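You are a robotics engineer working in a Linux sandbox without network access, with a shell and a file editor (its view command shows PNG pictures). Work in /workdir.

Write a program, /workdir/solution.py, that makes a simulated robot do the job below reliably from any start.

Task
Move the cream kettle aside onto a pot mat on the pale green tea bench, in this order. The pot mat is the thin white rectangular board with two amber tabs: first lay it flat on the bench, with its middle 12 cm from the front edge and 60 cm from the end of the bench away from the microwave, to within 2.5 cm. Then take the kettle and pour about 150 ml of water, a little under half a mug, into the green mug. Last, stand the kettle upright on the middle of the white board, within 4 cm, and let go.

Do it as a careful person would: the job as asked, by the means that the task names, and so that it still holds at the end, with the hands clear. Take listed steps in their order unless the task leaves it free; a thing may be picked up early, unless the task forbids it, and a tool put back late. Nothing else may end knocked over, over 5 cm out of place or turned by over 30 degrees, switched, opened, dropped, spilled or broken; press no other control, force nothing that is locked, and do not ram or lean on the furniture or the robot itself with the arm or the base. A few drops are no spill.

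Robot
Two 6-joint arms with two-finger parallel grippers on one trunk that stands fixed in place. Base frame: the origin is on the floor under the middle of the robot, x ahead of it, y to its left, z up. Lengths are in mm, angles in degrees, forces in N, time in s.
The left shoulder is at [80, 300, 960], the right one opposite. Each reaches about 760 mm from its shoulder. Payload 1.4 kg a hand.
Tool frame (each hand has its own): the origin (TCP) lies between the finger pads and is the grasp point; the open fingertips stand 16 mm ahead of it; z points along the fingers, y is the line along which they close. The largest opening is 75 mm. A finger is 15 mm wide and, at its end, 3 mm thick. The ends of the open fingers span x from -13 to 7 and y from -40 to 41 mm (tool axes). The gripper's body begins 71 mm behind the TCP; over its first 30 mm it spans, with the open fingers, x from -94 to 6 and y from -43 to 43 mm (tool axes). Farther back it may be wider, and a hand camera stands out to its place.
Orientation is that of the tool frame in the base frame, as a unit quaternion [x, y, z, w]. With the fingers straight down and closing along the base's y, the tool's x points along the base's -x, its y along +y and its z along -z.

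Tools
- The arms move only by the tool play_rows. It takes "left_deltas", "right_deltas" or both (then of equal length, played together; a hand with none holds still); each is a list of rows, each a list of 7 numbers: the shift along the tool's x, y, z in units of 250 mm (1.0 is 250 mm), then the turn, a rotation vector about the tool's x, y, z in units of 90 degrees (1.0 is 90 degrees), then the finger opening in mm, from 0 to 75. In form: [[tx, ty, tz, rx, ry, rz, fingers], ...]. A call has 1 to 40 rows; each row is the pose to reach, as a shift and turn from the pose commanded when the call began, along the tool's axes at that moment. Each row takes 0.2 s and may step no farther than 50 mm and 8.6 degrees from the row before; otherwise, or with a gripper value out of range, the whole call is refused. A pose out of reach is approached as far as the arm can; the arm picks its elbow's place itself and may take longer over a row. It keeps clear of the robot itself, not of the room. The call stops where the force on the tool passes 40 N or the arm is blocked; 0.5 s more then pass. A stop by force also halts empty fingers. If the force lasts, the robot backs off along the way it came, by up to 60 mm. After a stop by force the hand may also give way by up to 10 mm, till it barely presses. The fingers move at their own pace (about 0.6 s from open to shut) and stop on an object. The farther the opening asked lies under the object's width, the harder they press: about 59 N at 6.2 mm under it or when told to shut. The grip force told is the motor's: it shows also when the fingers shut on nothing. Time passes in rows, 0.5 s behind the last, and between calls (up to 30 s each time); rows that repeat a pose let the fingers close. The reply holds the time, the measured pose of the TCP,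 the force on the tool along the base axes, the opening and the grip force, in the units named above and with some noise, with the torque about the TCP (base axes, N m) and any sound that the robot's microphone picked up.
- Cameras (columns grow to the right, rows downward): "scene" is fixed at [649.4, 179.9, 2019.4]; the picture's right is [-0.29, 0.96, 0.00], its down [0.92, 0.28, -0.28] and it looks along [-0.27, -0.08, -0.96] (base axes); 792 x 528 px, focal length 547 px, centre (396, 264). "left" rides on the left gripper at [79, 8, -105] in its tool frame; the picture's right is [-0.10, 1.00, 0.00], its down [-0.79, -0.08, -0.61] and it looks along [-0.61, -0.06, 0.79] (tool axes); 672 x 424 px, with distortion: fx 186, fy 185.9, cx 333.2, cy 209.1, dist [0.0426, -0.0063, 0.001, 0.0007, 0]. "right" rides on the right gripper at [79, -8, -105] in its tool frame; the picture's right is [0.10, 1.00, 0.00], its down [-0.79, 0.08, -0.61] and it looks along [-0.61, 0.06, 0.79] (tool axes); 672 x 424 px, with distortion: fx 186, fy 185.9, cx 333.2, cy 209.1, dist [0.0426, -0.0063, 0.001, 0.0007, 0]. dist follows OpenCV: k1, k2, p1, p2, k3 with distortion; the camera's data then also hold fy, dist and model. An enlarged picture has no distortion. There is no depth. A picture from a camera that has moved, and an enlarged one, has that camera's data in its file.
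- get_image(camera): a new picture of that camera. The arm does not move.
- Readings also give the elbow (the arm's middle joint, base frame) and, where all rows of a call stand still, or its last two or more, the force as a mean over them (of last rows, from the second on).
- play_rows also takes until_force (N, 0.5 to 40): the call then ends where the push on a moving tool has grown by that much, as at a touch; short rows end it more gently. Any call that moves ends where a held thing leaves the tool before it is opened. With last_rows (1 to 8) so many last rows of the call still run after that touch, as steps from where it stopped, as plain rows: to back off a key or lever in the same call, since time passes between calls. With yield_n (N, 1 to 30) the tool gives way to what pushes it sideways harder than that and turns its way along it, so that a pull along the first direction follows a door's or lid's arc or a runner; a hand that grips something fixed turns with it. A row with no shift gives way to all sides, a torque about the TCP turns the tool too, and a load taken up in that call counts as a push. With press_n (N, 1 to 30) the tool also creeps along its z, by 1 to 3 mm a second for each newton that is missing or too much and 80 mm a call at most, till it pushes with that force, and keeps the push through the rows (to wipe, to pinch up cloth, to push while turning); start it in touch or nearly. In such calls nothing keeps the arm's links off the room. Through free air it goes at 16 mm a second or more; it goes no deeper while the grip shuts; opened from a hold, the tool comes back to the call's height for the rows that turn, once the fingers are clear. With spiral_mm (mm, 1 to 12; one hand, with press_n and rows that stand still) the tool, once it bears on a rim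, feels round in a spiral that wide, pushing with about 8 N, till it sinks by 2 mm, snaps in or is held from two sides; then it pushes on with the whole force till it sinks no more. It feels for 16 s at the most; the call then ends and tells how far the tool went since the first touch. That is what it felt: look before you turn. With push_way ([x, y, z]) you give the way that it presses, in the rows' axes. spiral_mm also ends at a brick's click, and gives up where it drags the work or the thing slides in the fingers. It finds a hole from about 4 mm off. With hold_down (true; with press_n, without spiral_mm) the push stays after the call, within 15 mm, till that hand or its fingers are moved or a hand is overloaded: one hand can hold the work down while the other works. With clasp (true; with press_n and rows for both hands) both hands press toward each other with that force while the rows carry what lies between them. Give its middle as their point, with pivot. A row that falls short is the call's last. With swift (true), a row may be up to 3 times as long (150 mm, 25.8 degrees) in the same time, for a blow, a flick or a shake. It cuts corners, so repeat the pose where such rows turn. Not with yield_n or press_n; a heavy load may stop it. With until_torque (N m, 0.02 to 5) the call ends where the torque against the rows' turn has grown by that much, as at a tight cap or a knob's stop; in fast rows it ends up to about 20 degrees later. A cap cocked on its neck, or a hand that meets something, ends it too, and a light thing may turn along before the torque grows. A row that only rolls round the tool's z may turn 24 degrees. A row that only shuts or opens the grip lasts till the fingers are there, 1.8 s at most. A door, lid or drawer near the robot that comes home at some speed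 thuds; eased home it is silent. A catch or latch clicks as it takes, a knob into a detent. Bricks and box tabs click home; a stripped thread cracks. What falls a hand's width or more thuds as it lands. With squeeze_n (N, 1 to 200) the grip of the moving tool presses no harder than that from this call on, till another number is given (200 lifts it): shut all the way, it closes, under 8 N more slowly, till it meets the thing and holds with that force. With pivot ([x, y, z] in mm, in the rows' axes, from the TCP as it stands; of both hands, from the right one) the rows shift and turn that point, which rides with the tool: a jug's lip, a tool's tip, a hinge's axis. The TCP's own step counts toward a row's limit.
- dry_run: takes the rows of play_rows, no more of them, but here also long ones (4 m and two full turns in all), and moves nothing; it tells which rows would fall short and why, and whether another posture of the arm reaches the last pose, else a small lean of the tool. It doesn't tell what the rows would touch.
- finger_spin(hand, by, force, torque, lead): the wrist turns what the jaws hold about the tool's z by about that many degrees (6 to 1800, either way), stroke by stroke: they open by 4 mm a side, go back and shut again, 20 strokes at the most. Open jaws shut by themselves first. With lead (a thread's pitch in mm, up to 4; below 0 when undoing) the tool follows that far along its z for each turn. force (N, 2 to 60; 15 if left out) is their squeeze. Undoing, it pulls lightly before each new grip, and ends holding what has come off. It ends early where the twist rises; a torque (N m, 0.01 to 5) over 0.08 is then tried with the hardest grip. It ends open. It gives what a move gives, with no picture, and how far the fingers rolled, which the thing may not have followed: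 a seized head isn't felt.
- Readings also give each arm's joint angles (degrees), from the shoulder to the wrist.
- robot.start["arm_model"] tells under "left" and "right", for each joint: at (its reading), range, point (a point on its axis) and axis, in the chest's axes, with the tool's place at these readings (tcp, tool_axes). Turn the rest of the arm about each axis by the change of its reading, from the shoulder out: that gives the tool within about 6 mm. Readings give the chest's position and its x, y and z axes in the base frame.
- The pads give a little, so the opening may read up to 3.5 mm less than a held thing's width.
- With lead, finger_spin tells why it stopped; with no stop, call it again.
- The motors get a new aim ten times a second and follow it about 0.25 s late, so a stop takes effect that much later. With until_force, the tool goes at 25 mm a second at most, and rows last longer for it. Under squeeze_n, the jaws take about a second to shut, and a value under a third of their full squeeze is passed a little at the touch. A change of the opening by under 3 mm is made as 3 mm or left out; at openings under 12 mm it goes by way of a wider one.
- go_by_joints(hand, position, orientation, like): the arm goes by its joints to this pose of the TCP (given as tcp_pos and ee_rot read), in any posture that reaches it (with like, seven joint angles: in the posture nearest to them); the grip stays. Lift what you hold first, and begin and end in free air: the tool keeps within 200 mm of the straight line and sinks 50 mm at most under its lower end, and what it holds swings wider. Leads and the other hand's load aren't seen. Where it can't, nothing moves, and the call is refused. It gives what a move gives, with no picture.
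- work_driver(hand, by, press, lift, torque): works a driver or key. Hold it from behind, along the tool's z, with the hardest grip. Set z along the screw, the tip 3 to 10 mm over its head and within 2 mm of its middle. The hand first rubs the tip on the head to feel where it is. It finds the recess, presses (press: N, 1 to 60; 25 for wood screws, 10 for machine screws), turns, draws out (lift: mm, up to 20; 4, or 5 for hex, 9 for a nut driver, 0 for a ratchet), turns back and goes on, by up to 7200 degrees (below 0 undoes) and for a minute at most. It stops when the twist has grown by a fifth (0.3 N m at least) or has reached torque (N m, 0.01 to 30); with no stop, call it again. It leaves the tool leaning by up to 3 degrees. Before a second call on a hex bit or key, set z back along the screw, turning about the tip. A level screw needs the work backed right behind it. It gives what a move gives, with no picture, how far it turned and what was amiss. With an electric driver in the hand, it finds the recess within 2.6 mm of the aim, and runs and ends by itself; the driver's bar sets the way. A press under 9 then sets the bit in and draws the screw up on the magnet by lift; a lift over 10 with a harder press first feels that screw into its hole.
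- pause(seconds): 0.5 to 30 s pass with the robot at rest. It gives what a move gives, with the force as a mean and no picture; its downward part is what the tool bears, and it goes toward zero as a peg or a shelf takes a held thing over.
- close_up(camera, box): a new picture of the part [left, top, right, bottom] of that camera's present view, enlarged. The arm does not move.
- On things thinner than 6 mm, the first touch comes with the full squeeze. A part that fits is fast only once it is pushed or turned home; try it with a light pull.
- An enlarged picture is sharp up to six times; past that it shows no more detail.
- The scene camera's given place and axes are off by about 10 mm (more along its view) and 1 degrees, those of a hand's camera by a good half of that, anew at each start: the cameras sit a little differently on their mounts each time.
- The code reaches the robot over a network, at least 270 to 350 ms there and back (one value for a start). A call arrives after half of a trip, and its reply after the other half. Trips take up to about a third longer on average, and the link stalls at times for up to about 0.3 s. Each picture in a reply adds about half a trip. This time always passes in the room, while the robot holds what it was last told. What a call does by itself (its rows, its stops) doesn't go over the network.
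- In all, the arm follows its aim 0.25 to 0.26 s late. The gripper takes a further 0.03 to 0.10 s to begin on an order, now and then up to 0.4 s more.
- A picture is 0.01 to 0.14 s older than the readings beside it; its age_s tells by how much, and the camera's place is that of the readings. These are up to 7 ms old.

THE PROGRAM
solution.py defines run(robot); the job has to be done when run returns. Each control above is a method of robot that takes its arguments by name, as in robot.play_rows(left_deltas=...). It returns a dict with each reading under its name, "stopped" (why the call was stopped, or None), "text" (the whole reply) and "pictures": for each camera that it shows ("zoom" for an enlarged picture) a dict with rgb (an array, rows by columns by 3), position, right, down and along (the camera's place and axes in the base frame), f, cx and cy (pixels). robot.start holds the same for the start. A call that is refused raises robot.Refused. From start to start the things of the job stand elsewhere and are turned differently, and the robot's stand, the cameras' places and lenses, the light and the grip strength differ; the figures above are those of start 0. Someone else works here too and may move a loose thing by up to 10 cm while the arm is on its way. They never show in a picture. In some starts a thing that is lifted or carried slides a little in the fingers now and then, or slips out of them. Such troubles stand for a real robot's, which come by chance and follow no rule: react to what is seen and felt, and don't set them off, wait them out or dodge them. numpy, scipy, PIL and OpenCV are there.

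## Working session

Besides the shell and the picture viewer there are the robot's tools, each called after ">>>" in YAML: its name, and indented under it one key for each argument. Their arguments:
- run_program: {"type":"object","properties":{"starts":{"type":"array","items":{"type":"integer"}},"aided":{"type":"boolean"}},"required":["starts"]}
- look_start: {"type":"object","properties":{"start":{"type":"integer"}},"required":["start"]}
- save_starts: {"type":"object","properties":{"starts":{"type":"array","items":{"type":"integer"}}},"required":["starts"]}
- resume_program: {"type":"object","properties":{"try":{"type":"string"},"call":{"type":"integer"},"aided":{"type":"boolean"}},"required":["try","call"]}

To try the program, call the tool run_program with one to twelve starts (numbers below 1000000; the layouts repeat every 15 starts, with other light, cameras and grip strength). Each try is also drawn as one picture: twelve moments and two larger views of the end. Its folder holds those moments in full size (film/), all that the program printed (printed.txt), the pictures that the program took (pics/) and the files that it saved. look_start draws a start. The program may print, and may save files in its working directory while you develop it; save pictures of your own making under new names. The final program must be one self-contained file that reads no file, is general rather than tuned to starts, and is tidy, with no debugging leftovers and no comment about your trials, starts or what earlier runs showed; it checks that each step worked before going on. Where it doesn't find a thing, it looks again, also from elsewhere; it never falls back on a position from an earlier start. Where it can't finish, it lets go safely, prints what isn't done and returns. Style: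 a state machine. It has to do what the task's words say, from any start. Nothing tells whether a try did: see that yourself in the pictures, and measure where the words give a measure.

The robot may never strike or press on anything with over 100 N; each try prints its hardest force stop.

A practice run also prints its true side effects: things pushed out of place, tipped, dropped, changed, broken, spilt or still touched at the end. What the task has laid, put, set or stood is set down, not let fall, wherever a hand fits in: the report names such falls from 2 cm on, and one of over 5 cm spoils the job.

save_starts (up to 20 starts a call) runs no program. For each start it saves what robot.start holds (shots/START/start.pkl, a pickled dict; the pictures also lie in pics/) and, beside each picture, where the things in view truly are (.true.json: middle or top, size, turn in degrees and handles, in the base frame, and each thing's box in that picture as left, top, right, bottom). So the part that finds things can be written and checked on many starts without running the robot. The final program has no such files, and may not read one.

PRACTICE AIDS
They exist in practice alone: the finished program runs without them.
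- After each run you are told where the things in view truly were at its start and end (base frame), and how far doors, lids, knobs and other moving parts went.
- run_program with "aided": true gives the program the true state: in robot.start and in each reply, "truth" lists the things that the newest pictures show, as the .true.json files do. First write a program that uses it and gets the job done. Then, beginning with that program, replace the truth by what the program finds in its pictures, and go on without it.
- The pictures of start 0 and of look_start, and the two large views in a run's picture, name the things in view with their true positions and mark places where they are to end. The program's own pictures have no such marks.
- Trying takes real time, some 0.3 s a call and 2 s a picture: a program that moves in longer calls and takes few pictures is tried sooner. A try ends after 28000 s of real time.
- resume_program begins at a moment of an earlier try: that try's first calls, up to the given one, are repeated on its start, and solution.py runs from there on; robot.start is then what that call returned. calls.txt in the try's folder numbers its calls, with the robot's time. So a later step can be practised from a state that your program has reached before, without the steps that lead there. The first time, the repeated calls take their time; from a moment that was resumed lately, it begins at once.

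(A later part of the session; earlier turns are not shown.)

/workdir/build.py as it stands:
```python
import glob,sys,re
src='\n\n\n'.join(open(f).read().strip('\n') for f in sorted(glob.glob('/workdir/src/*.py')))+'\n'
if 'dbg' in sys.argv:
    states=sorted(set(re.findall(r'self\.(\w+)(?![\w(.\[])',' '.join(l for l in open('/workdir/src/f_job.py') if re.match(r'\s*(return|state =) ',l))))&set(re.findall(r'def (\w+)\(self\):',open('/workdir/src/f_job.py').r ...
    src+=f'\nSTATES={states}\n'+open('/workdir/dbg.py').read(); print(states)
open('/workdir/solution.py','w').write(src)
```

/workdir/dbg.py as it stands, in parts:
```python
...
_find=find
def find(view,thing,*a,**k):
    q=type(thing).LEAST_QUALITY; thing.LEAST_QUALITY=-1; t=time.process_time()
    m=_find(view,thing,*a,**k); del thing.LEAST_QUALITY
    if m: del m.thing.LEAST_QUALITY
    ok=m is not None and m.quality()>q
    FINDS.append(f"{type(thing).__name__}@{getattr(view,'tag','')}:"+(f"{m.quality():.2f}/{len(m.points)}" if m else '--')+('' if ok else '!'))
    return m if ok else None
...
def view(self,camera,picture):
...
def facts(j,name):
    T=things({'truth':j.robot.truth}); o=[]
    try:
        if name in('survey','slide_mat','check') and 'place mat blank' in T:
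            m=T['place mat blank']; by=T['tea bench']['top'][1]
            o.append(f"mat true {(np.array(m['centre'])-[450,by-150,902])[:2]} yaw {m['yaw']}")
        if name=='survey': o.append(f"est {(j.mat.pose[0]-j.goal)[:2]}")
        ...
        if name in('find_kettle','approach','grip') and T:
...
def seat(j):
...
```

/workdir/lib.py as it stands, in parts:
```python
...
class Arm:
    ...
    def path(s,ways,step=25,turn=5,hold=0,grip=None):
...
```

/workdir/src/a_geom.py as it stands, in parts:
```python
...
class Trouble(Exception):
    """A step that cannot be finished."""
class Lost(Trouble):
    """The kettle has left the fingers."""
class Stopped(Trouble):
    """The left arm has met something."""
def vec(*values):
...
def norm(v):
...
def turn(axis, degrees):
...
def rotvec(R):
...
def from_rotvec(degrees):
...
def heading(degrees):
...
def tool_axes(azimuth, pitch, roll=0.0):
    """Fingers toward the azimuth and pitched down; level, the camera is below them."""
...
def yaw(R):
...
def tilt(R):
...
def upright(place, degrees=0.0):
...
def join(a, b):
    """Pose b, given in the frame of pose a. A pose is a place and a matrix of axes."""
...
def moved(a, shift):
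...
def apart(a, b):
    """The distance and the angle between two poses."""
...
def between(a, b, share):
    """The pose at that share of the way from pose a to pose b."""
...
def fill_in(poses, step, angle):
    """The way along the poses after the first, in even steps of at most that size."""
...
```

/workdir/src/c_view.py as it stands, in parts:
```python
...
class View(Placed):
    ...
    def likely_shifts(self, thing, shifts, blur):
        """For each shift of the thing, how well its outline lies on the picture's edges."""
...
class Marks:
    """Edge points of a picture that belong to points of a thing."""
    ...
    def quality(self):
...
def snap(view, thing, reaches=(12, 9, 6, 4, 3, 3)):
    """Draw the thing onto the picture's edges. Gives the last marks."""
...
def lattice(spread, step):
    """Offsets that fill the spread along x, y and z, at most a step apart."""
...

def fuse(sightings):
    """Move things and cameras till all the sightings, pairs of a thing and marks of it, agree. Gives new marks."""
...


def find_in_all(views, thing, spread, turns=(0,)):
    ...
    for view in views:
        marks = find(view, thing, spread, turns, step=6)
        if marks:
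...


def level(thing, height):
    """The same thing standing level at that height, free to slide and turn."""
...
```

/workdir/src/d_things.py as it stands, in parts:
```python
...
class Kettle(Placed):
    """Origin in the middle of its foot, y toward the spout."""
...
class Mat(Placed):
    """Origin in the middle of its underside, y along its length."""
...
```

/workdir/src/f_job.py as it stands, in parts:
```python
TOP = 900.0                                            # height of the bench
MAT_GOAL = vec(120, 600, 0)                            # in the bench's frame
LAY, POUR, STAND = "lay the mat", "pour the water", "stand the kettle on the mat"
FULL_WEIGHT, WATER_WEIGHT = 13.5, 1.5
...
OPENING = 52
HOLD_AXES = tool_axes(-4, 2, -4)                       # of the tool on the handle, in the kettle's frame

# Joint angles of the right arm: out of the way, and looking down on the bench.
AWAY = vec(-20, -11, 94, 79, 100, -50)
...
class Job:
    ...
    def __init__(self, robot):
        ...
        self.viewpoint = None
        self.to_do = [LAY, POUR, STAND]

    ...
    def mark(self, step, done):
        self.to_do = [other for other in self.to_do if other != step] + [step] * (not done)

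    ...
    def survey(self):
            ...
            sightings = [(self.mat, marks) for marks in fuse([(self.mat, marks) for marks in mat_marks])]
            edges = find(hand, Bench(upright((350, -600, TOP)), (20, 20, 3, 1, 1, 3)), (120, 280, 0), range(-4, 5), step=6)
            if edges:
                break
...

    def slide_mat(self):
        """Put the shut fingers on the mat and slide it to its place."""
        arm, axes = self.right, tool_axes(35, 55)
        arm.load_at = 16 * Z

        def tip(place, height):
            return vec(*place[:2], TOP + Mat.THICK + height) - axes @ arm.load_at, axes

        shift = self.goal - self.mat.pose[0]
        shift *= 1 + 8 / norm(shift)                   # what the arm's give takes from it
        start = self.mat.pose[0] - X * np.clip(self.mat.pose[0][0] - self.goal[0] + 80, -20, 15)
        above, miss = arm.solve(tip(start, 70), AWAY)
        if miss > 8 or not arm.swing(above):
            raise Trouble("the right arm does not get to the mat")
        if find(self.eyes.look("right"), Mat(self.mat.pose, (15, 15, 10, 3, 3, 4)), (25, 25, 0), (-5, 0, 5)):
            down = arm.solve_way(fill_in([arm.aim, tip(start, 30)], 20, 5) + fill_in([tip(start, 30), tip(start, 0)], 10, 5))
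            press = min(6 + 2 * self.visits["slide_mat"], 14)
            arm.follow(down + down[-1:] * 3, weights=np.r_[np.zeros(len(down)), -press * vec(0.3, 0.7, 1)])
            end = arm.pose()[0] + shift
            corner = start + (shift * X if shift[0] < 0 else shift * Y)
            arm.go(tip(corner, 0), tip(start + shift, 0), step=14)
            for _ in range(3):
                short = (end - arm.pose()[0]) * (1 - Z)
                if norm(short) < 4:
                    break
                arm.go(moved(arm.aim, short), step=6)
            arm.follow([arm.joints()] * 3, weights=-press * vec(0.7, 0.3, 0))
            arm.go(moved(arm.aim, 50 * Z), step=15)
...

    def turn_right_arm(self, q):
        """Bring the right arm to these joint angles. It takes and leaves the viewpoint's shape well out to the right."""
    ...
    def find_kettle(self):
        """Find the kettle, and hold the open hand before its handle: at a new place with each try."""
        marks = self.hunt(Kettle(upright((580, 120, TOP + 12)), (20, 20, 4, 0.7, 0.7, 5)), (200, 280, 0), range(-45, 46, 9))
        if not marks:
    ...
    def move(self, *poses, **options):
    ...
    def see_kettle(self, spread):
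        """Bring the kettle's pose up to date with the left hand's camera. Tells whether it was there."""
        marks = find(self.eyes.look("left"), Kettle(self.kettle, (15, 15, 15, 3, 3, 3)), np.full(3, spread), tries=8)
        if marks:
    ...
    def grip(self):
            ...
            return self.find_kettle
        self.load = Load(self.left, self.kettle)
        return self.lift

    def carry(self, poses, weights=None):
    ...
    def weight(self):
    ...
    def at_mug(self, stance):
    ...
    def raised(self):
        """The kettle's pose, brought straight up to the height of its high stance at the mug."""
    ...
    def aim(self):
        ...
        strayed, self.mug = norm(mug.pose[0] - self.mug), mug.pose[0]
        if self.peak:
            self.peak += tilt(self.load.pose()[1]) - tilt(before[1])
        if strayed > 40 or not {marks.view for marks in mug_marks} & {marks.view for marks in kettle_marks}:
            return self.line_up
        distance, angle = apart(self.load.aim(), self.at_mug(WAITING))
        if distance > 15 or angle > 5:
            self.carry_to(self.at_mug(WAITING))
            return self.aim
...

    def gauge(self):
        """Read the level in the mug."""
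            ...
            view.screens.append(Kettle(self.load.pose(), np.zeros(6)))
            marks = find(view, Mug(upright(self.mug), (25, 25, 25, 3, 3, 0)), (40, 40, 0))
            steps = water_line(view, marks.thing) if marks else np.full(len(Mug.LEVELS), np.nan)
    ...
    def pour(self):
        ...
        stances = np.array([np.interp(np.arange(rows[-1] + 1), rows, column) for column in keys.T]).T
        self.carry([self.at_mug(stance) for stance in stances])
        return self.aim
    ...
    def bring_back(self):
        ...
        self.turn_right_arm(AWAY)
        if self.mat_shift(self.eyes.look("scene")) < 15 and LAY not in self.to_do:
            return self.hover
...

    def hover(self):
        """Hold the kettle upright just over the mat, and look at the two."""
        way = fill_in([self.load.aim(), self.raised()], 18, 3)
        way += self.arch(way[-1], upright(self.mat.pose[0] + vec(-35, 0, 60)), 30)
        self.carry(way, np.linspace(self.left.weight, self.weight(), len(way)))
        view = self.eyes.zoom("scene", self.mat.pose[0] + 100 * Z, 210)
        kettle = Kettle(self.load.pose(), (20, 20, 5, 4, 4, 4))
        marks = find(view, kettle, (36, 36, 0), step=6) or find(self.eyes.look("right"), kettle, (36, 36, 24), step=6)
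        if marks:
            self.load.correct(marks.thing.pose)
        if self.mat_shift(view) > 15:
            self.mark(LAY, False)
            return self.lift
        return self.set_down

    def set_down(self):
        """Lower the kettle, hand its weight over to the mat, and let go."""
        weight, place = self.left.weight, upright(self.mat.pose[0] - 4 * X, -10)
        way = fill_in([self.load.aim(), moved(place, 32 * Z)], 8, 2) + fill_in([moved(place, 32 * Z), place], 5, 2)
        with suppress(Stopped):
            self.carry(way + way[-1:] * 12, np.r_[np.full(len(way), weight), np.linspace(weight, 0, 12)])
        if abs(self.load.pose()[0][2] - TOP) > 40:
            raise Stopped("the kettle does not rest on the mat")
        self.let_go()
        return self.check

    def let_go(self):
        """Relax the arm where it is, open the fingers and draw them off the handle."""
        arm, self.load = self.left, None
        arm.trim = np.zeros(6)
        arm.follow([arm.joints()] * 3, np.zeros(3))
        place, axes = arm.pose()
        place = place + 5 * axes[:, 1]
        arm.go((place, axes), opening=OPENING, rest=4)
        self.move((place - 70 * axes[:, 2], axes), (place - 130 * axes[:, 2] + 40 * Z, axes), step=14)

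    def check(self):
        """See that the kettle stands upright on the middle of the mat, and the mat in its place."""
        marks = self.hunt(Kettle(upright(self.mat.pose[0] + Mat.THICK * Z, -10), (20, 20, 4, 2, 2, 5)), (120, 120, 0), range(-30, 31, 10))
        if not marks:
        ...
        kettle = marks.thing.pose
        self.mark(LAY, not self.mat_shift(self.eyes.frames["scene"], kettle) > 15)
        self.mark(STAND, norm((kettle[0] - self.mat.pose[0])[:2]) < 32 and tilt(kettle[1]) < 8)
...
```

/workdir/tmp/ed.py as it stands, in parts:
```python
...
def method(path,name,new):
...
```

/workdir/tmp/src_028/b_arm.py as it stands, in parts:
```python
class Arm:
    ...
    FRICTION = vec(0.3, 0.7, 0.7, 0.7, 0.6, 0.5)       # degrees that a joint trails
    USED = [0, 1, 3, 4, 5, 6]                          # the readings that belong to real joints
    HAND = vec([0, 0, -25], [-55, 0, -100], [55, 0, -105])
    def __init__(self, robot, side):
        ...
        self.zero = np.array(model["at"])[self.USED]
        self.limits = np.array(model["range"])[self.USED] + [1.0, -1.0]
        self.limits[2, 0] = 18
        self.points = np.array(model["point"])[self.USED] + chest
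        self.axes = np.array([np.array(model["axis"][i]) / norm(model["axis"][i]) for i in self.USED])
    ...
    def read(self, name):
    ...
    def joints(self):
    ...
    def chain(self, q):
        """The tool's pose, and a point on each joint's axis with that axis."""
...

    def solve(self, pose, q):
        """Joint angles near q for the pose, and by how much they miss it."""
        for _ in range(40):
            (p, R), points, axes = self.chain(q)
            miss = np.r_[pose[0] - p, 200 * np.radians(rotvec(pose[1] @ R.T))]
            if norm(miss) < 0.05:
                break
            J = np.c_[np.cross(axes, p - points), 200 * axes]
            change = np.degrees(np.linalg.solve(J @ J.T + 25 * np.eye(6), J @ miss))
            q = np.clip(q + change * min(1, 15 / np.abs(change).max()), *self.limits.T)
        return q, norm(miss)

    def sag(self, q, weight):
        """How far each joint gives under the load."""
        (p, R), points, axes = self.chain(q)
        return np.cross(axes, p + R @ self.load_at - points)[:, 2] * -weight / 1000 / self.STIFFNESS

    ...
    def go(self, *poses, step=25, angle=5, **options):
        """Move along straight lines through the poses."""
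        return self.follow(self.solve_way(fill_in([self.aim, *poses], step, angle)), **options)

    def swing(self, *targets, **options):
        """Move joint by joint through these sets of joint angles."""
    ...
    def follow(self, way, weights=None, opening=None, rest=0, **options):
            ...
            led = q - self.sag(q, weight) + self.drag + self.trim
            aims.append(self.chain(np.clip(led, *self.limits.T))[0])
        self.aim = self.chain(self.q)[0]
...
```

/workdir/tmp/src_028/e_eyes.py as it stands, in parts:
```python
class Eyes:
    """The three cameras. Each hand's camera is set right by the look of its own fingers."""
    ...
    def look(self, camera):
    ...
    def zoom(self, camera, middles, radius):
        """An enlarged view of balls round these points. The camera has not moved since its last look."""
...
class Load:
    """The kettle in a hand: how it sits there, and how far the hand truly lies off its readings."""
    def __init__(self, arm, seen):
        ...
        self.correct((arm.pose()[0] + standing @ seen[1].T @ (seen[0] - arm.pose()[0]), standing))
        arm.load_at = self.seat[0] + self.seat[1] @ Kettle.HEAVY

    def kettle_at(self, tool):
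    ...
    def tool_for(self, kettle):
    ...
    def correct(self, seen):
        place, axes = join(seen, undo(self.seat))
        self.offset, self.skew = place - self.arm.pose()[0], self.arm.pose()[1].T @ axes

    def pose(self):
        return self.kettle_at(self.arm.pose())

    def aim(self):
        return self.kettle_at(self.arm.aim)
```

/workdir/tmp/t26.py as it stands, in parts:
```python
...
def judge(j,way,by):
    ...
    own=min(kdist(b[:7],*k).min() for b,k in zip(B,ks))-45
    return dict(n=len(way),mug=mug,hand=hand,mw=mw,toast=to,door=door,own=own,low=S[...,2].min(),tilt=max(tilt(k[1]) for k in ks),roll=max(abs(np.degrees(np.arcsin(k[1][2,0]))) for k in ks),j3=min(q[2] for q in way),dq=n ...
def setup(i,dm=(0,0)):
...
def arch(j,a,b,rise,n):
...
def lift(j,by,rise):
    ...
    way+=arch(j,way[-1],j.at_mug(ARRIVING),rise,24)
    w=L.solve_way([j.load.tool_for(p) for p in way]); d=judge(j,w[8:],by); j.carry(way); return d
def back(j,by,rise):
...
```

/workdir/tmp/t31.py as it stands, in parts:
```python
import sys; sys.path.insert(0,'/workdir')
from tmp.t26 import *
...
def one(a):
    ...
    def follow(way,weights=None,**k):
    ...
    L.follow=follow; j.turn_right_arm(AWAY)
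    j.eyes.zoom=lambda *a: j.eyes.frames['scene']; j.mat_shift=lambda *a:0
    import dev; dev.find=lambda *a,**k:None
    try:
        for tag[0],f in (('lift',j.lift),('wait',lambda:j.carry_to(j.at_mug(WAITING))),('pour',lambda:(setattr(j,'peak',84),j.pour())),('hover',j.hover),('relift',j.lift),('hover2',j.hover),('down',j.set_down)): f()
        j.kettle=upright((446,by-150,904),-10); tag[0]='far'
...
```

>>> resume_program:
  try: "029_start4"
  call: 5
  aided: true

```text
start 4: the program ran to its end; ended at 34 s after 11 calls; force stops 0; side effects: none; picture: runs/037_start4/film.png
truly, at the start (base frame, mm): place mat blank middle [389.0, -240.0, 902.0], turned -90.0 degrees; tea bench top [608.0, 100.0, 900.0], turned -90.0 degrees; kettle middle [688.0, 87.0, 1014.0], turned -90.0 degrees; mug middle [418.0, 216.0, 947.0], turned 9.0 degrees; microwave timer dial middle [438.0, 417.0, 997.0], turned to 0.0 degrees (shut 0.0, open 300.0); microwave power dial middle [438.0, 417.0, 1094.0], turned to 180.0 degrees (shut 0.0, open 180.0); teaspoon middle [370.0, -546.0, 907.0], turned -90.0 degrees; kitchen scale middle [528.0, -526.0, 909.0], turned -90.0 degrees; tea bench first drawer middle [511.0, 430.0, 797.0], slid to 0.0 (shut 0.0, open 320.0); toaster browning dial middle [540.0, -256.0, 938.0], turned to 100.0 degrees (shut 0.0, open 250.0); kettle switch middle [591.0, 63.0, 938.0], turned to 0.0 degrees (shut 0.0, open 14.0); microwave door middle [466.0, 646.0, 1041.0], turned to 0.0 degrees (shut 0.0, open 100.0); toaster cancel button middle [543.0, -196.0, 938.0], slid to -0.0 (shut 0.0, open 2.0); tea bench second drawer middle [511.0, -230.0, 797.0], slid to 0.0 (shut 0.0, open 320.0); kitchen door lever middle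 [-31.0, 563.0, 1021.0], turned to -0.0 degrees (shut 0.0, open 40.0); kettle lid middle [689.0, 115.0, 1115.0], turned to -0.0 degrees (shut 0.0, open 82.0)
truly, at the end (base frame, mm): place mat blank middle [439.0, -296.0, 902.0], turned -93.0 degrees; tea bench top [608.0, 100.0, 900.0], turned -90.0 degrees; kettle middle [688.0, 87.0, 1014.0], turned -90.0 degrees; mug middle [418.0, 216.0, 947.0], turned 9.0 degrees; microwave timer dial middle [438.0, 417.0, 997.0], turned to 0.0 degrees (shut 0.0, open 300.0); microwave power dial middle [438.0, 417.0, 1094.0], turned to 180.0 degrees (shut 0.0, open 180.0); toaster cancel button middle [543.0, -196.0, 938.0], slid to -0.0 (shut 0.0, open 2.0); toaster browning dial middle [540.0, -256.0, 938.0], turned to 100.0 degrees (shut 0.0, open 250.0); tea bench second drawer middle [511.0, -230.0, 797.0], slid to 0.0 (shut 0.0, open 320.0); toaster lever middle [649.0, -226.0, 1026.0], slid to -0.0 (shut 0.0, open 76.0); kettle switch middle [591.0, 63.0, 938.0], turned to 0.0 degrees (shut 0.0, open 14.0); toaster middle [680.0, -226.0, 995.0], turned -90.0 degrees; tea bench first drawer middle [511.0, 430.0, 797.0], slid to 0.0 (shut 0.0, open 320.0); microwave door middle [466.0, 646.0, 1041.0], turned to 0.0 degrees (shut 0.0, open 100.0); kitchen scale middle [528.0, -526.0, 909.0], turned -90.0 degrees; kitchen door lever middle [-31.0, 563.0, 1021.0], turned to -0.0 degrees (shut 0.0, open 40.0)
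truly, parts that move: microwave timer dial turns from 0 (shut) to 300 (open) degrees: 0 at the start, 0 to 0 on the way, 0 at the end; microwave power dial turns from 0 (shut) to 180 (open) degrees: 180 at the start, 180 to 180 on the way, 180 at the end; tea bench first drawer slides from 0 (shut) to 320 (open) mm: 0 at the start, 0 to 0 on the way, 0 at the end; toaster browning dial turns from 0 (shut) to 250 (open) degrees: 100 at the start, 100 to 100 on the way, 100 at the end; kettle switch turns from 0 (shut) to 14 (open) degrees: 0 at the start, 0 to 0 on the way, 0 at the end; microwave door turns from 0 (shut) to 100 (open) degrees: 0 at the start, 0 to 0 on the way, 0 at the end; toaster cancel button slides from 0 (shut) to 2 (open) mm: -0 at the start, -0 to -0 on the way, -0 at the end; tea bench second drawer slides from 0 (shut) to 320 (open) mm: 0 at the start, 0 to 0 on the way, 0 at the end
                                                                                                                                                                                                                                                                                                                                                                                                                                                                                                                                                                                                                                                                                                                                                                                                                                                                                                                                                                                                                                                                                                                                                                         
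begin tip [ 361.8 -237.8  976.2] mat [389.0, -240.0, 902.0] -90.0 F [ 1.2 -0.8  0.5] q [  5.1 -14.4 118.7  44.   73.1 -25. ]
45 tip [ 359.5 -237.4  943.6] mat [431.0, -294.0, 902.0] -89.0 F [-0.5 -1.7  1.6] q [  5.5 -14.  125.7  36.9  73.6 -24.8]
30 tip [ 359.8 -236.8  928.6] mat [431.0, -294.0, 902.0] -89.0 F [ 0.4 -0.9  2.9] q [  5.6 -13.4 128.8  33.2  73.6 -24.8]
15 tip [ 359.3 -236.5  914.7] mat [431.0, -294.0, 902.0] -89.0 F [ 0.1 -1.8  1.3] q [  5.6 -12.7 131.5  29.7  73.6 -24.7]
0 tip [ 366.2 -235.9  909.2] mat [438.0, -297.0, 902.0] -92.0 F [-2.1 -0.3  6.4] q [  5.5 -12.3 133.3  25.6  73.4 -24.7]
press tip [ 365.2 -236.8  907.9] mat [438.0, -297.0, 902.0] -92.0 F [-1.2 -0.1 15.7] q [  5.4 -12.3 133.5  25.7  73.6 -24.8]
y40 tip [ 366.  -230.4  908.9] mat [439.0, -297.0, 902.0] -92.0 F [ -6.9 -10.6  14.9] q [ 12.7 -11.7 132.   26.5  85.4 -18.1]
y80 tip [ 366.5 -224.4  908.2] mat [439.0, -297.0, 902.0] -92.0 F [ -3.8 -15.4  18.8] q [ 20.4  -9.2 130.   28.   98.2 -13.1]
y120 tip [ 367.1 -203.9  907.8] mat [439.0, -297.0, 902.0] -92.0 F [ -4.2 -18.5  18.7] q [ 27.2  -5.1 126.6  30.  105.6  -8. ]
y160 tip [ 368.1 -178.6  908.7] mat [439.0, -296.0, 902.0] -93.0 F [ -3.2 -19.1  20.3] q [ 33.4  -0.2 121.6  33.2 111.2  -3.4]
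y200 tip [ 365.4 -160.4  908.1] mat [439.0, -296.0, 902.0] -93.0 F [ -1.2 -18.7  19.2] q [ 38.9   5.2 116.6  37.7 117.2   0.2]
```

```bash
cd /workdir && cp -r src tmp/src_036 && cat > tmp/e40.py <<'E'
import sys; sys.path.insert(0,'/workdir')
from tmp.ed import *
# arm
sub(A,'''        self.limits = np.array(model["range"])[self.USED] + [1.0, -1.0]
        self.limits[2, 0] = 18
''','''        self.stops = np.array(model["range"])[self.USED] + [1.0, -1.0]
        self.limits = self.stops + np.outer(self.RESERVE, [1, -1])
''')
sub(A,'''    USED = [0, 1, 3, 4, 5, 6] ''','''    RESERVE = vec(0, 0, 15, 6, 0, 0)                   # degrees of the range that are kept for the lead
    USED = [0, 1, 3, 4, 5, 6] ''')
sub(A,'np.clip(led, *self.limits.T)','np.clip(led, *self.stops.T)')
method(A,'solve','''
    def solve(self, pose, q):
        """Joint angles near q for the pose. Where a joint is at its limit, the place goes before the axes."""
        for _ in range(40):
            (p, R), points, axes = self.chain(q)
            miss = np.r_[pose[0] - p, 50 * np.radians(rotvec(pose[1] @ R.T))]
            J = np.c_[np.cross(axes, p - points), 50 * axes]
            for _ in range(2):
                change = np.degrees(np.linalg.solve(J @ J.T + 9 * np.eye(6), J @ miss))
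                J[np.where(change < 0, q <= self.limits[:, 0], q >= self.limits[:, 1])] = 0
            largest = np.abs(change).max()
            if largest < 0.01:
                break
            q = np.clip(q + change * min(1, 15 / largest), *self.limits.T)
        return q
''')
method(A,'solve_way','''
    def solve_way(self, poses, lean=3):
        """Joint angles for each of the poses, from which the tool may lean by that many degrees."""
        q, way = self.q, []
        for pose in poses:
            q = self.solve(pose, q)
            distance, angle = apart(self.chain(q)[0], pose)
            if distance > 10 or angle > lean:
                raise Trouble(f"the {self.side} arm does not reach {np.round(pose[0])}")
            way.append(q)
        return way
''')
sub(A,'fill_in([self.aim, *poses], step, angle)), **options)','fill_in([self.aim, *poses], step, angle), lean=25), **options)')
# view
s=open(V).read(); a=s.index('def find(view'); b=s.index('def fuse(')
s=s[:a]+'''def find(view, thing, spread, turns=(0,), tips=(0,), pivot=0 * Z, step=6, tries=5):
    """Seek a copy of the thing within that spread of its pose, turned about its z and tipped about its y. Gives its marks, or None."""
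    swings = [turn(Y, tip) @ turn(Z, degrees) for degrees in turns for tip in tips]
    poses = [join(thing.pose, (pivot - swing @ pivot, swing)) for swing in swings]
    thing, near, leads = copy(thing), lattice(np.minimum(spread, 40), step), []
    for cell in lattice(np.subtract(spread, 40), 80):
        for pose in poses:
            thing.pose = moved(pose, cell)
            merits = view.likely_shifts(thing, near, 0.7 * step)
            leads.append(np.c_[thing.pose[0] + near, np.tile(rotvec(pose[1] @ poses[0][1].T), (len(near), 1)), merits])
    leads, found = np.vstack(leads), []
    for _ in range(tries):
        lead = leads[leads[:, 6].argmax()].copy()
        leads[np.linalg.norm(leads[:, :6] - lead[:6], axis=1) < 2.2 * step, 6] = -1
        thing = copy(thing)
        thing.pose = thing.guess = lead[:3], from_rotvec(lead[3:6]) @ poses[0][1]
        found.append(snap(view, thing))
    best = max(filter(None, found), key=Marks.quality, default=None)
    return best if best and best.quality() > thing.LEAST_QUALITY else None


'''+s[b:]
open(V,'w').write(s)
sub(V,'find(view, thing, spread, turns, step=6)','find(view, thing, spread, turns)')
sub(J,'np.full(3, spread), tries=8)','np.full(3, spread), step=5, tries=8)')
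sub(J,'(25, 25, 25, 3, 3, 0)), (40, 40, 0))','(25, 25, 25, 3, 3, 0)), (40, 40, 0), step=5)')
sub(J,', step=6)\n',')\n',0) if False else None
s=open(J).read()
import re
s=re.sub(r'(find\([^\n]*?), step=6\)',r'\1)',s); s=re.sub(r'(find\([^\n]*?), step=6\)',r'\1)',s); open(J,'w').write(s)
# load
sub(E,'''        arm.load_at = self.seat[0] + self.seat[1] @ Kettle.HEAVY
''','')
sub(E,'''self.arm.pose()[1].T @ axes
''','''self.arm.pose()[1].T @ axes
        self.arm.load_at = self.skew @ (self.seat[0] + self.seat[1] @ Kettle.HEAVY)

    def twist(self):
        """The kettle's axes, in those that it has when it sits in the fingers as it should."""
        return HOLD_AXES @ self.skew @ self.seat[1]
''')
E
python3 tmp/e40.py && grep -n 'step=6' src/*.py; grep -n 'solve(' src/*.py tmp/t26.py tmp/t31.py
```

```text
src/c_view.py:195:def find(view, thing, spread, turns=(0,), tips=(0,), pivot=0 * Z, step=6, tries=5):
src/f_job.py:129:                arm.go(moved(arm.aim, short), step=6)
src/b_arm.py:54:    def solve(self, pose, q):
src/b_arm.py:61:                change = np.degrees(np.linalg.solve(J @ J.T + 9 * np.eye(6), J @ miss))
src/b_arm.py:81:            q = self.solve(pose, q)
src/c_view.py:173:    for mover, change in zip(movers, (-np.linalg.solve(matrix, pull) * doubts).reshape(-1, 6)):
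src/f_job.py:115:        above, miss = arm.solve(tip(start, 70), AWAY)
src/f_job.py:225:        first, last = (self.left.solve(self.load.tool_for(pose), self.left.q)[0] for pose in (start, end))
src/f_job.py:249:        return self.left.solve(self.load.tool_for(self.at_mug(stance)), q)[0]
tmp/t26.py:27:    L=j.left; qa=L.solve(j.load.tool_for(a),L.q)[0]; qb=L.solve(j.load.tool_for(b),L.q)[0]
```

```bash
cd /workdir && cat > tmp/e41.py <<'E'
import sys; sys.path.insert(0,'/workdir')
from tmp.ed import *
sub(J,'HOLD_AXES = tool_axes(-4, 2, -4)                       # of the tool on the handle, in the kettle\'s frame\n','')
sub(E,'class Eyes:','HOLD_AXES = tool_axes(-4, 11, -4)                      # of the tool on the handle, in the kettle\'s frame\n\n\nclass Eyes:')
sub(J,'''        self.to_do = [other for other in self.to_do if other != step] + [step] * (not done)''','''        self.to_do = [other for other in STEPS if (not done if other == step else other in self.to_do)]''')
sub(J,'LAY, POUR, STAND = "lay','STEPS = LAY, POUR, STAND = "lay')
sub(J,'self.to_do = [LAY, POUR, STAND]','self.to_do = list(STEPS)')
method(J,'slide_mat','''
    def slide_mat(self):
        """Put the shut fingers on the mat and, if it still lies under them, slide it to its place."""
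        arm, axes = self.right, tool_axes(35, 55)
        arm.load_at, press = 16 * Z, min(6 + self.visits["slide_mat"], 11)

        def tip(place, height):
            return vec(*place[:2], TOP + Mat.THICK + height) - axes @ arm.load_at, axes

        shift = self.goal - self.mat.pose[0]
        shift *= 1 + 8 / norm(shift)                   # what the arm's give takes from it
        start = self.mat.pose[0] - X * np.clip(self.mat.pose[0][0] - self.goal[0] + 80, -20, 15)
        if not arm.swing(arm.solve(tip(start, 70), AWAY)):
            raise Trouble("the right arm does not get to the mat")
        down = arm.solve_way(fill_in([arm.aim, tip(start, 30)], 20, 5) + fill_in([tip(start, 30), tip(start, 0)], 10, 5))
        touches = arm.follow(down + down[-1:] * 3, weights=np.r_[np.zeros(len(down)), -press * vec(0.3, 0.7, 1)])
        if touches and not self.mat_shift(self.eyes.look("scene")) > 25:
            end = arm.pose()[0] + shift
            corner = start + (shift * X if shift[0] < 0 else shift * Y)
            slides = arm.go(tip(corner, 0), tip(start + shift, 0), step=14)
            for _ in range(3):
                short = (end - arm.pose()[0]) * (1 - Z)
                slides = slides and 4 < norm(short) < 45 and arm.go(moved(arm.aim, short), step=6)
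        arm.follow([arm.joints()] * 3, weights=-press * vec(0.7, 0.3, 0))
        arm.go(moved(arm.aim, 50 * Z), step=15)
        return self.survey
''')
sub(J,'range(-45, 46, 9))','range(-72, 46, 9))')
sub(J,'''        self.load = Load(self.left, self.kettle)
''','''        self.load = Load(self.left, self.kettle)
        self.peak = max(self.peak - 4, 0)
''')
method(J,'carry','''
    def carry(self, poses, weights=None, lean=25):
        """Move the kettle through these poses, one a row."""
        arm = self.left
        arrived = arm.follow(arm.solve_way([self.load.tool_for(pose) for pose in poses], lean), weights)
        if arm.read("finger_gap") < 12 or "left the tool" in (arm.reply["stopped"] or ""):
            raise Lost("the kettle slipped out")
        if not arrived:
            raise Stopped("the left arm was stopped with the kettle")
''')
sub(J,'self.left.solve(self.load.tool_for(pose), self.left.q)[0] for','self.left.solve(self.load.tool_for(pose), self.left.q) for')
sub(J,'self.load.tool_for(self.at_mug(stance)), q)[0]','self.load.tool_for(self.at_mug(stance)), q)')
sub(J,'self.carry([self.at_mug(stance) for stance in stances])','self.carry([self.at_mug(stance) for stance in stances], lean=3)')
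sub(J,'''        if self.peak:
            self.peak += tilt(self.load.pose()[1]) - tilt(before[1])
''','''        if self.peak:
            self.peak += min(tilt(self.load.pose()[1]) - tilt(before[1]), 2)
        if not kettle_marks:
            return self.find_load
        if self.load.askew():
            return self.bring_back
''')
sub(J,'''    def gauge(self):''','''    def find_load(self):
        """The kettle is not where the hand should have it: seek it in all the ways that it can turn in the fingers."""
        self.turn_right_arm(AWAY)
        kettle = Kettle(self.load.pose(), (15, 15, 15, 5, 5, 5))
        for camera in ("scene", "left"):
            marks = find(self.eyes.look(camera), kettle, (32, 32, 32), range(-70, 31, 10), range(-20, 51, 10), Kettle.GRIP, step=8, tries=12)
            if marks:
                self.load.correct(marks.thing.pose)
                break
        return self.line_up if POUR in self.to_do and not self.load.askew() else self.bring_back

    def gauge(self):''')
sub(E,'''    def pose(self):
        return self.kettle_at''','''    def askew(self):
        return norm(rotvec(self.twist())) > 22

    def pose(self):
        return self.kettle_at''')
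sub(J,'''        if self.mat_shift(self.eyes.look("scene")) < 15''','''        if self.mat_shift(self.eyes.look("scene"), self.load.pose()) < 15''')
method(J,'mat_shift','''
    def mat_shift(self, view, *kettles):
        """How far from its last place the view shows the mat, beside a kettle at that pose. NaN where it does not show it."""
        view.screens += [Kettle(pose, np.zeros(6)) for pose in kettles]
        sought = Mat(self.mat.pose, (15, 15, 0, 0, 0, 4))
        found = [find(view, sought, (spread, spread, 0), turns) for spread, turns in ((12, (0,)), (120, (-10, 0, 10)))]
        best = max(filter(None, found), key=Marks.quality, default=None)
        return norm(best.thing.pose[0] - self.mat.pose[0]) if best else np.nan

    def spot(self):
        """Where the kettle is to stand: on the mat's middle, or well off that while only the grip is changed."""
        return upright(self.mat.pose[0] - 4 * X + 55 * Y * (POUR in self.to_do), 0.8 * yaw(self.load.twist()) - 10)
''')
method(J,'hover','''
    def hover(self):
        """Hold the kettle upright just over the mat, and look at the two."""
        place, axes = self.spot()
        way = fill_in([self.load.aim(), self.raised()], 18, 3)
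        way += self.arch(way[-1], (place + vec(-30, 0, 65 + 30 * self.load.askew()), turn(Z, 10) @ axes), 30)
        self.carry(way, np.linspace(self.left.weight, self.weight(), len(way)), lean=45)
        view = self.eyes.zoom("scene", place + 100 * Z, 210)
        kettle = Kettle(self.load.pose(), (20, 20, 5, 4, 4, 4))
        marks = find(view, kettle, (36, 36, 0)) or find(self.eyes.look("right"), kettle, (36, 36, 24))
        if marks:
            self.load.correct(marks.thing.pose)
        elif self.visits["find_load"] < 3:
            return self.find_load
        if self.mat_shift(view, self.load.pose()) > 15:
            self.mark(LAY, False)
            return self.lift
        return self.set_down
''')
method(J,'set_down','''
    def set_down(self):
        """Lower the kettle, hand its weight over to the mat, and let go. One that the wrist cannot hold upright lands on its edge."""
        arm, place = self.left, self.spot()
        held = self.load.kettle_at(arm.chain(arm.solve(self.load.tool_for(place), arm.q))[0])
        edge = -Kettle.FOOT[2] * heading(np.degrees(np.arctan2(held[1][2, 1], held[1][2, 0])))
        touch = place[0] + (place[1] - held[1]) @ edge, held[1]
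        way = fill_in([self.load.aim(), moved(touch, 32 * Z)], 8, 2) + fill_in([moved(touch, 32 * Z), touch], 5, 2)
        shares = np.linspace(0, 1, 12)
        with suppress(Stopped):
            self.carry(way + [between(touch, place, share) for share in shares], arm.weight * np.r_[np.ones(len(way)), 1 - shares], lean=45)
        if abs(self.load.pose()[0][2] - TOP) > 50:
            raise Stopped("the kettle does not rest on the mat")
        self.let_go()
        return self.find_kettle if POUR in self.to_do else self.check
''')
method(J,'let_go','''
    def let_go(self):
        """Relax the arm where it is, open the fingers and draw them off the handle on the level."""
        arm, self.load = self.left, None
        arm.trim = np.zeros(6)
        arm.follow([arm.joints()] * 3, np.zeros(3))
        place, axes = arm.pose()
        place = place + 5 * axes[:, 1]
        arm.go((place, axes), opening=OPENING, rest=4)
        facing = turn(Z, yaw(axes @ HOLD_AXES.T))
        self.move(*[(place + facing @ vec(-back, 0, up), facing @ HOLD_AXES) for back, up in ((70, 0), (130, 40))], step=14)
''')
sub(J,'''self.mat_shift(self.eyes.frames["scene"], kettle)''','''self.mat_shift(self.eyes.frames["scene"], kettle)''')
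sub(J,'range(-30, 31, 10))','range(-70, 31, 10))')
sub(J,'upright(self.mat.pose[0] + Mat.THICK * Z, -10)','upright(self.mat.pose[0] + Mat.THICK * Z)')
E
python3 tmp/e41.py && sed -i 's/L.solve(j.load.tool_for(a),L.q)\[0\]/L.solve(j.load.tool_for(a),L.q)/' tmp/t26.py && sed -i "s/j.mat_shift=lambda \*a:0/j.mat_shift=lambda *a:0; j.visits['find_load']=9/" tmp/t31.py && sed -i "s/lead=max(L.lead(q,13.5) for q in way))/lead=max(L.lead(q,13.5) for q in way),j4=min(q[3] for q in way),j5=min(q[4] for q in way),j6=min(118-abs(q[5]) for q in way))/" tmp/t26.py && time python3 tmp/t31.py; sed -i 's/tool_axes(-4, 11, -4)/tool_axes(-4, 2, -4)/' src/e_eyes.py; python3 tmp/t31.py;  sed -i 's/tool_axes(-4, 2, -4)/tool_axes(-4, 11, -4)/' src/e_eyes.py
```

```text
(0, 0)
   wait n 6 mug 41 hand 182 mw 67 toast 250 door 99 own 59 low 933 tilt 52 roll 0 j3 113 dq 4 step 13 lead 45 j4 4 j5 17 j6 70
   pour n 33 mug 15 hand 158 mw 13 toast 184 door 97 own 59 low 931 tilt 87 roll 0 j3 110 dq 8 step 13 lead 45 j4 -33 j5 17 j6 16
   hover n 35 mug 1 hand 177 mw 58 toast 71 door 81 own 64 low 949 tilt 52 roll 8 j3 75 dq 5 step 20 lead 69 j4 -10 j5 17 j6 71
   relift n 39 mug 7 hand 177 mw 74 toast 75 door 71 own 98 low 965 tilt 52 roll 5 j3 68 dq 6 step 20 lead 47 j4 -10 j5 20 j6 70
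   hover2 n 31 mug 1 hand 177 mw 66 toast 71 door 76 own 98 low 965 tilt 52 roll 8 j3 75 dq 5 step 20 lead 69 j4 -10 j5 20 j6 70
   down n 25 mug 1 hand 152 mw 287 toast 50 door 142 own 108 low 900 tilt 0 roll 0 j3 82 dq 3 step 7 lead 0 j4 -29 j5 120 j6 98
   lift0 n 39 mug 50 hand 65 mw 62 toast 38 door 90 own 98 low 970 tilt 52 roll 1 j3 34 dq 6 step 27 lead 47 j4 -4 j5 20 j6 70
   lift n 39 mug 52 hand 191 mw 74 toast 25 door 73 own 98 low 958 tilt 52 roll 3 j3 76 dq 5 step 24 lead 47 j4 -16 j5 20 j6 70
(0, 0)
   wait n 6 mug 41 hand 182 mw 63 toast 258 door 107 own 54 low 933 tilt 52 roll 0 j3 123 dq 4 step 13 lead 48 j4 -17 j5 17 j6 56
   pour n 33 mug 15 hand 158 mw 20 toast 187 door 98 own 54 low 931 tilt 87 roll 0 j3 115 dq 6 step 13 lead 48 j4 -31 j5 17 j6 17
   hover n 35 mug -0 hand 176 mw 58 toast 58 door 75 own 59 low 949 tilt 52 roll 2 j3 88 dq 5 step 24 lead 66 j4 -32 j5 17 j6 56
   relift n 39 mug 7 hand 176 mw 70 toast 75 door 62 own 94 low 965 tilt 52 roll 2 j3 83 dq 6 step 22 lead 51 j4 -32 j5 20 j6 57
   hover2 n 31 mug 0 hand 176 mw 64 toast 59 door 70 own 94 low 965 tilt 52 roll 1 j3 88 dq 5 step 23 lead 66 j4 -32 j5 20 j6 57
   down n 25 mug 1 hand 152 mw 287 toast 50 door 142 own 115 low 900 tilt 0 roll 0 j3 92 dq 3 step 7 lead 0 j4 -49 j5 122 j6 111
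   lift0 n 39 mug 50 hand 62 mw 57 toast 38 door 92 own 94 low 970 tilt 52 roll 2 j3 54 dq 5 step 29 lead 51 j4 -22 j5 20 j6 57
   lift n 39 mug 52 hand 193 mw 70 toast 25 door 66 own 94 low 958 tilt 52 roll 2 j3 88 dq 5 step 26 lead 51 j4 -34 j5 20 j6 57
real	0m4.815s
user	0m8.242s
sys	0m0.186s
```

```bash
cd /workdir && python3 build.py dbg && python3 -m pyflakes solution.py 2>/dev/null | head; grep -n "^def wrap" -A3 dbg.py | head -2
```

```text
['aim', 'approach', 'bring_back', 'check', 'find_kettle', 'find_load', 'find_mug', 'gauge', 'give_up', 'grip', 'hover', 'lift', 'line_up', 'pour', 'recover', 'set_down', 'slide_mat', 'survey']
76:def wrap(name):
77-    f=getattr(Job,name)
```

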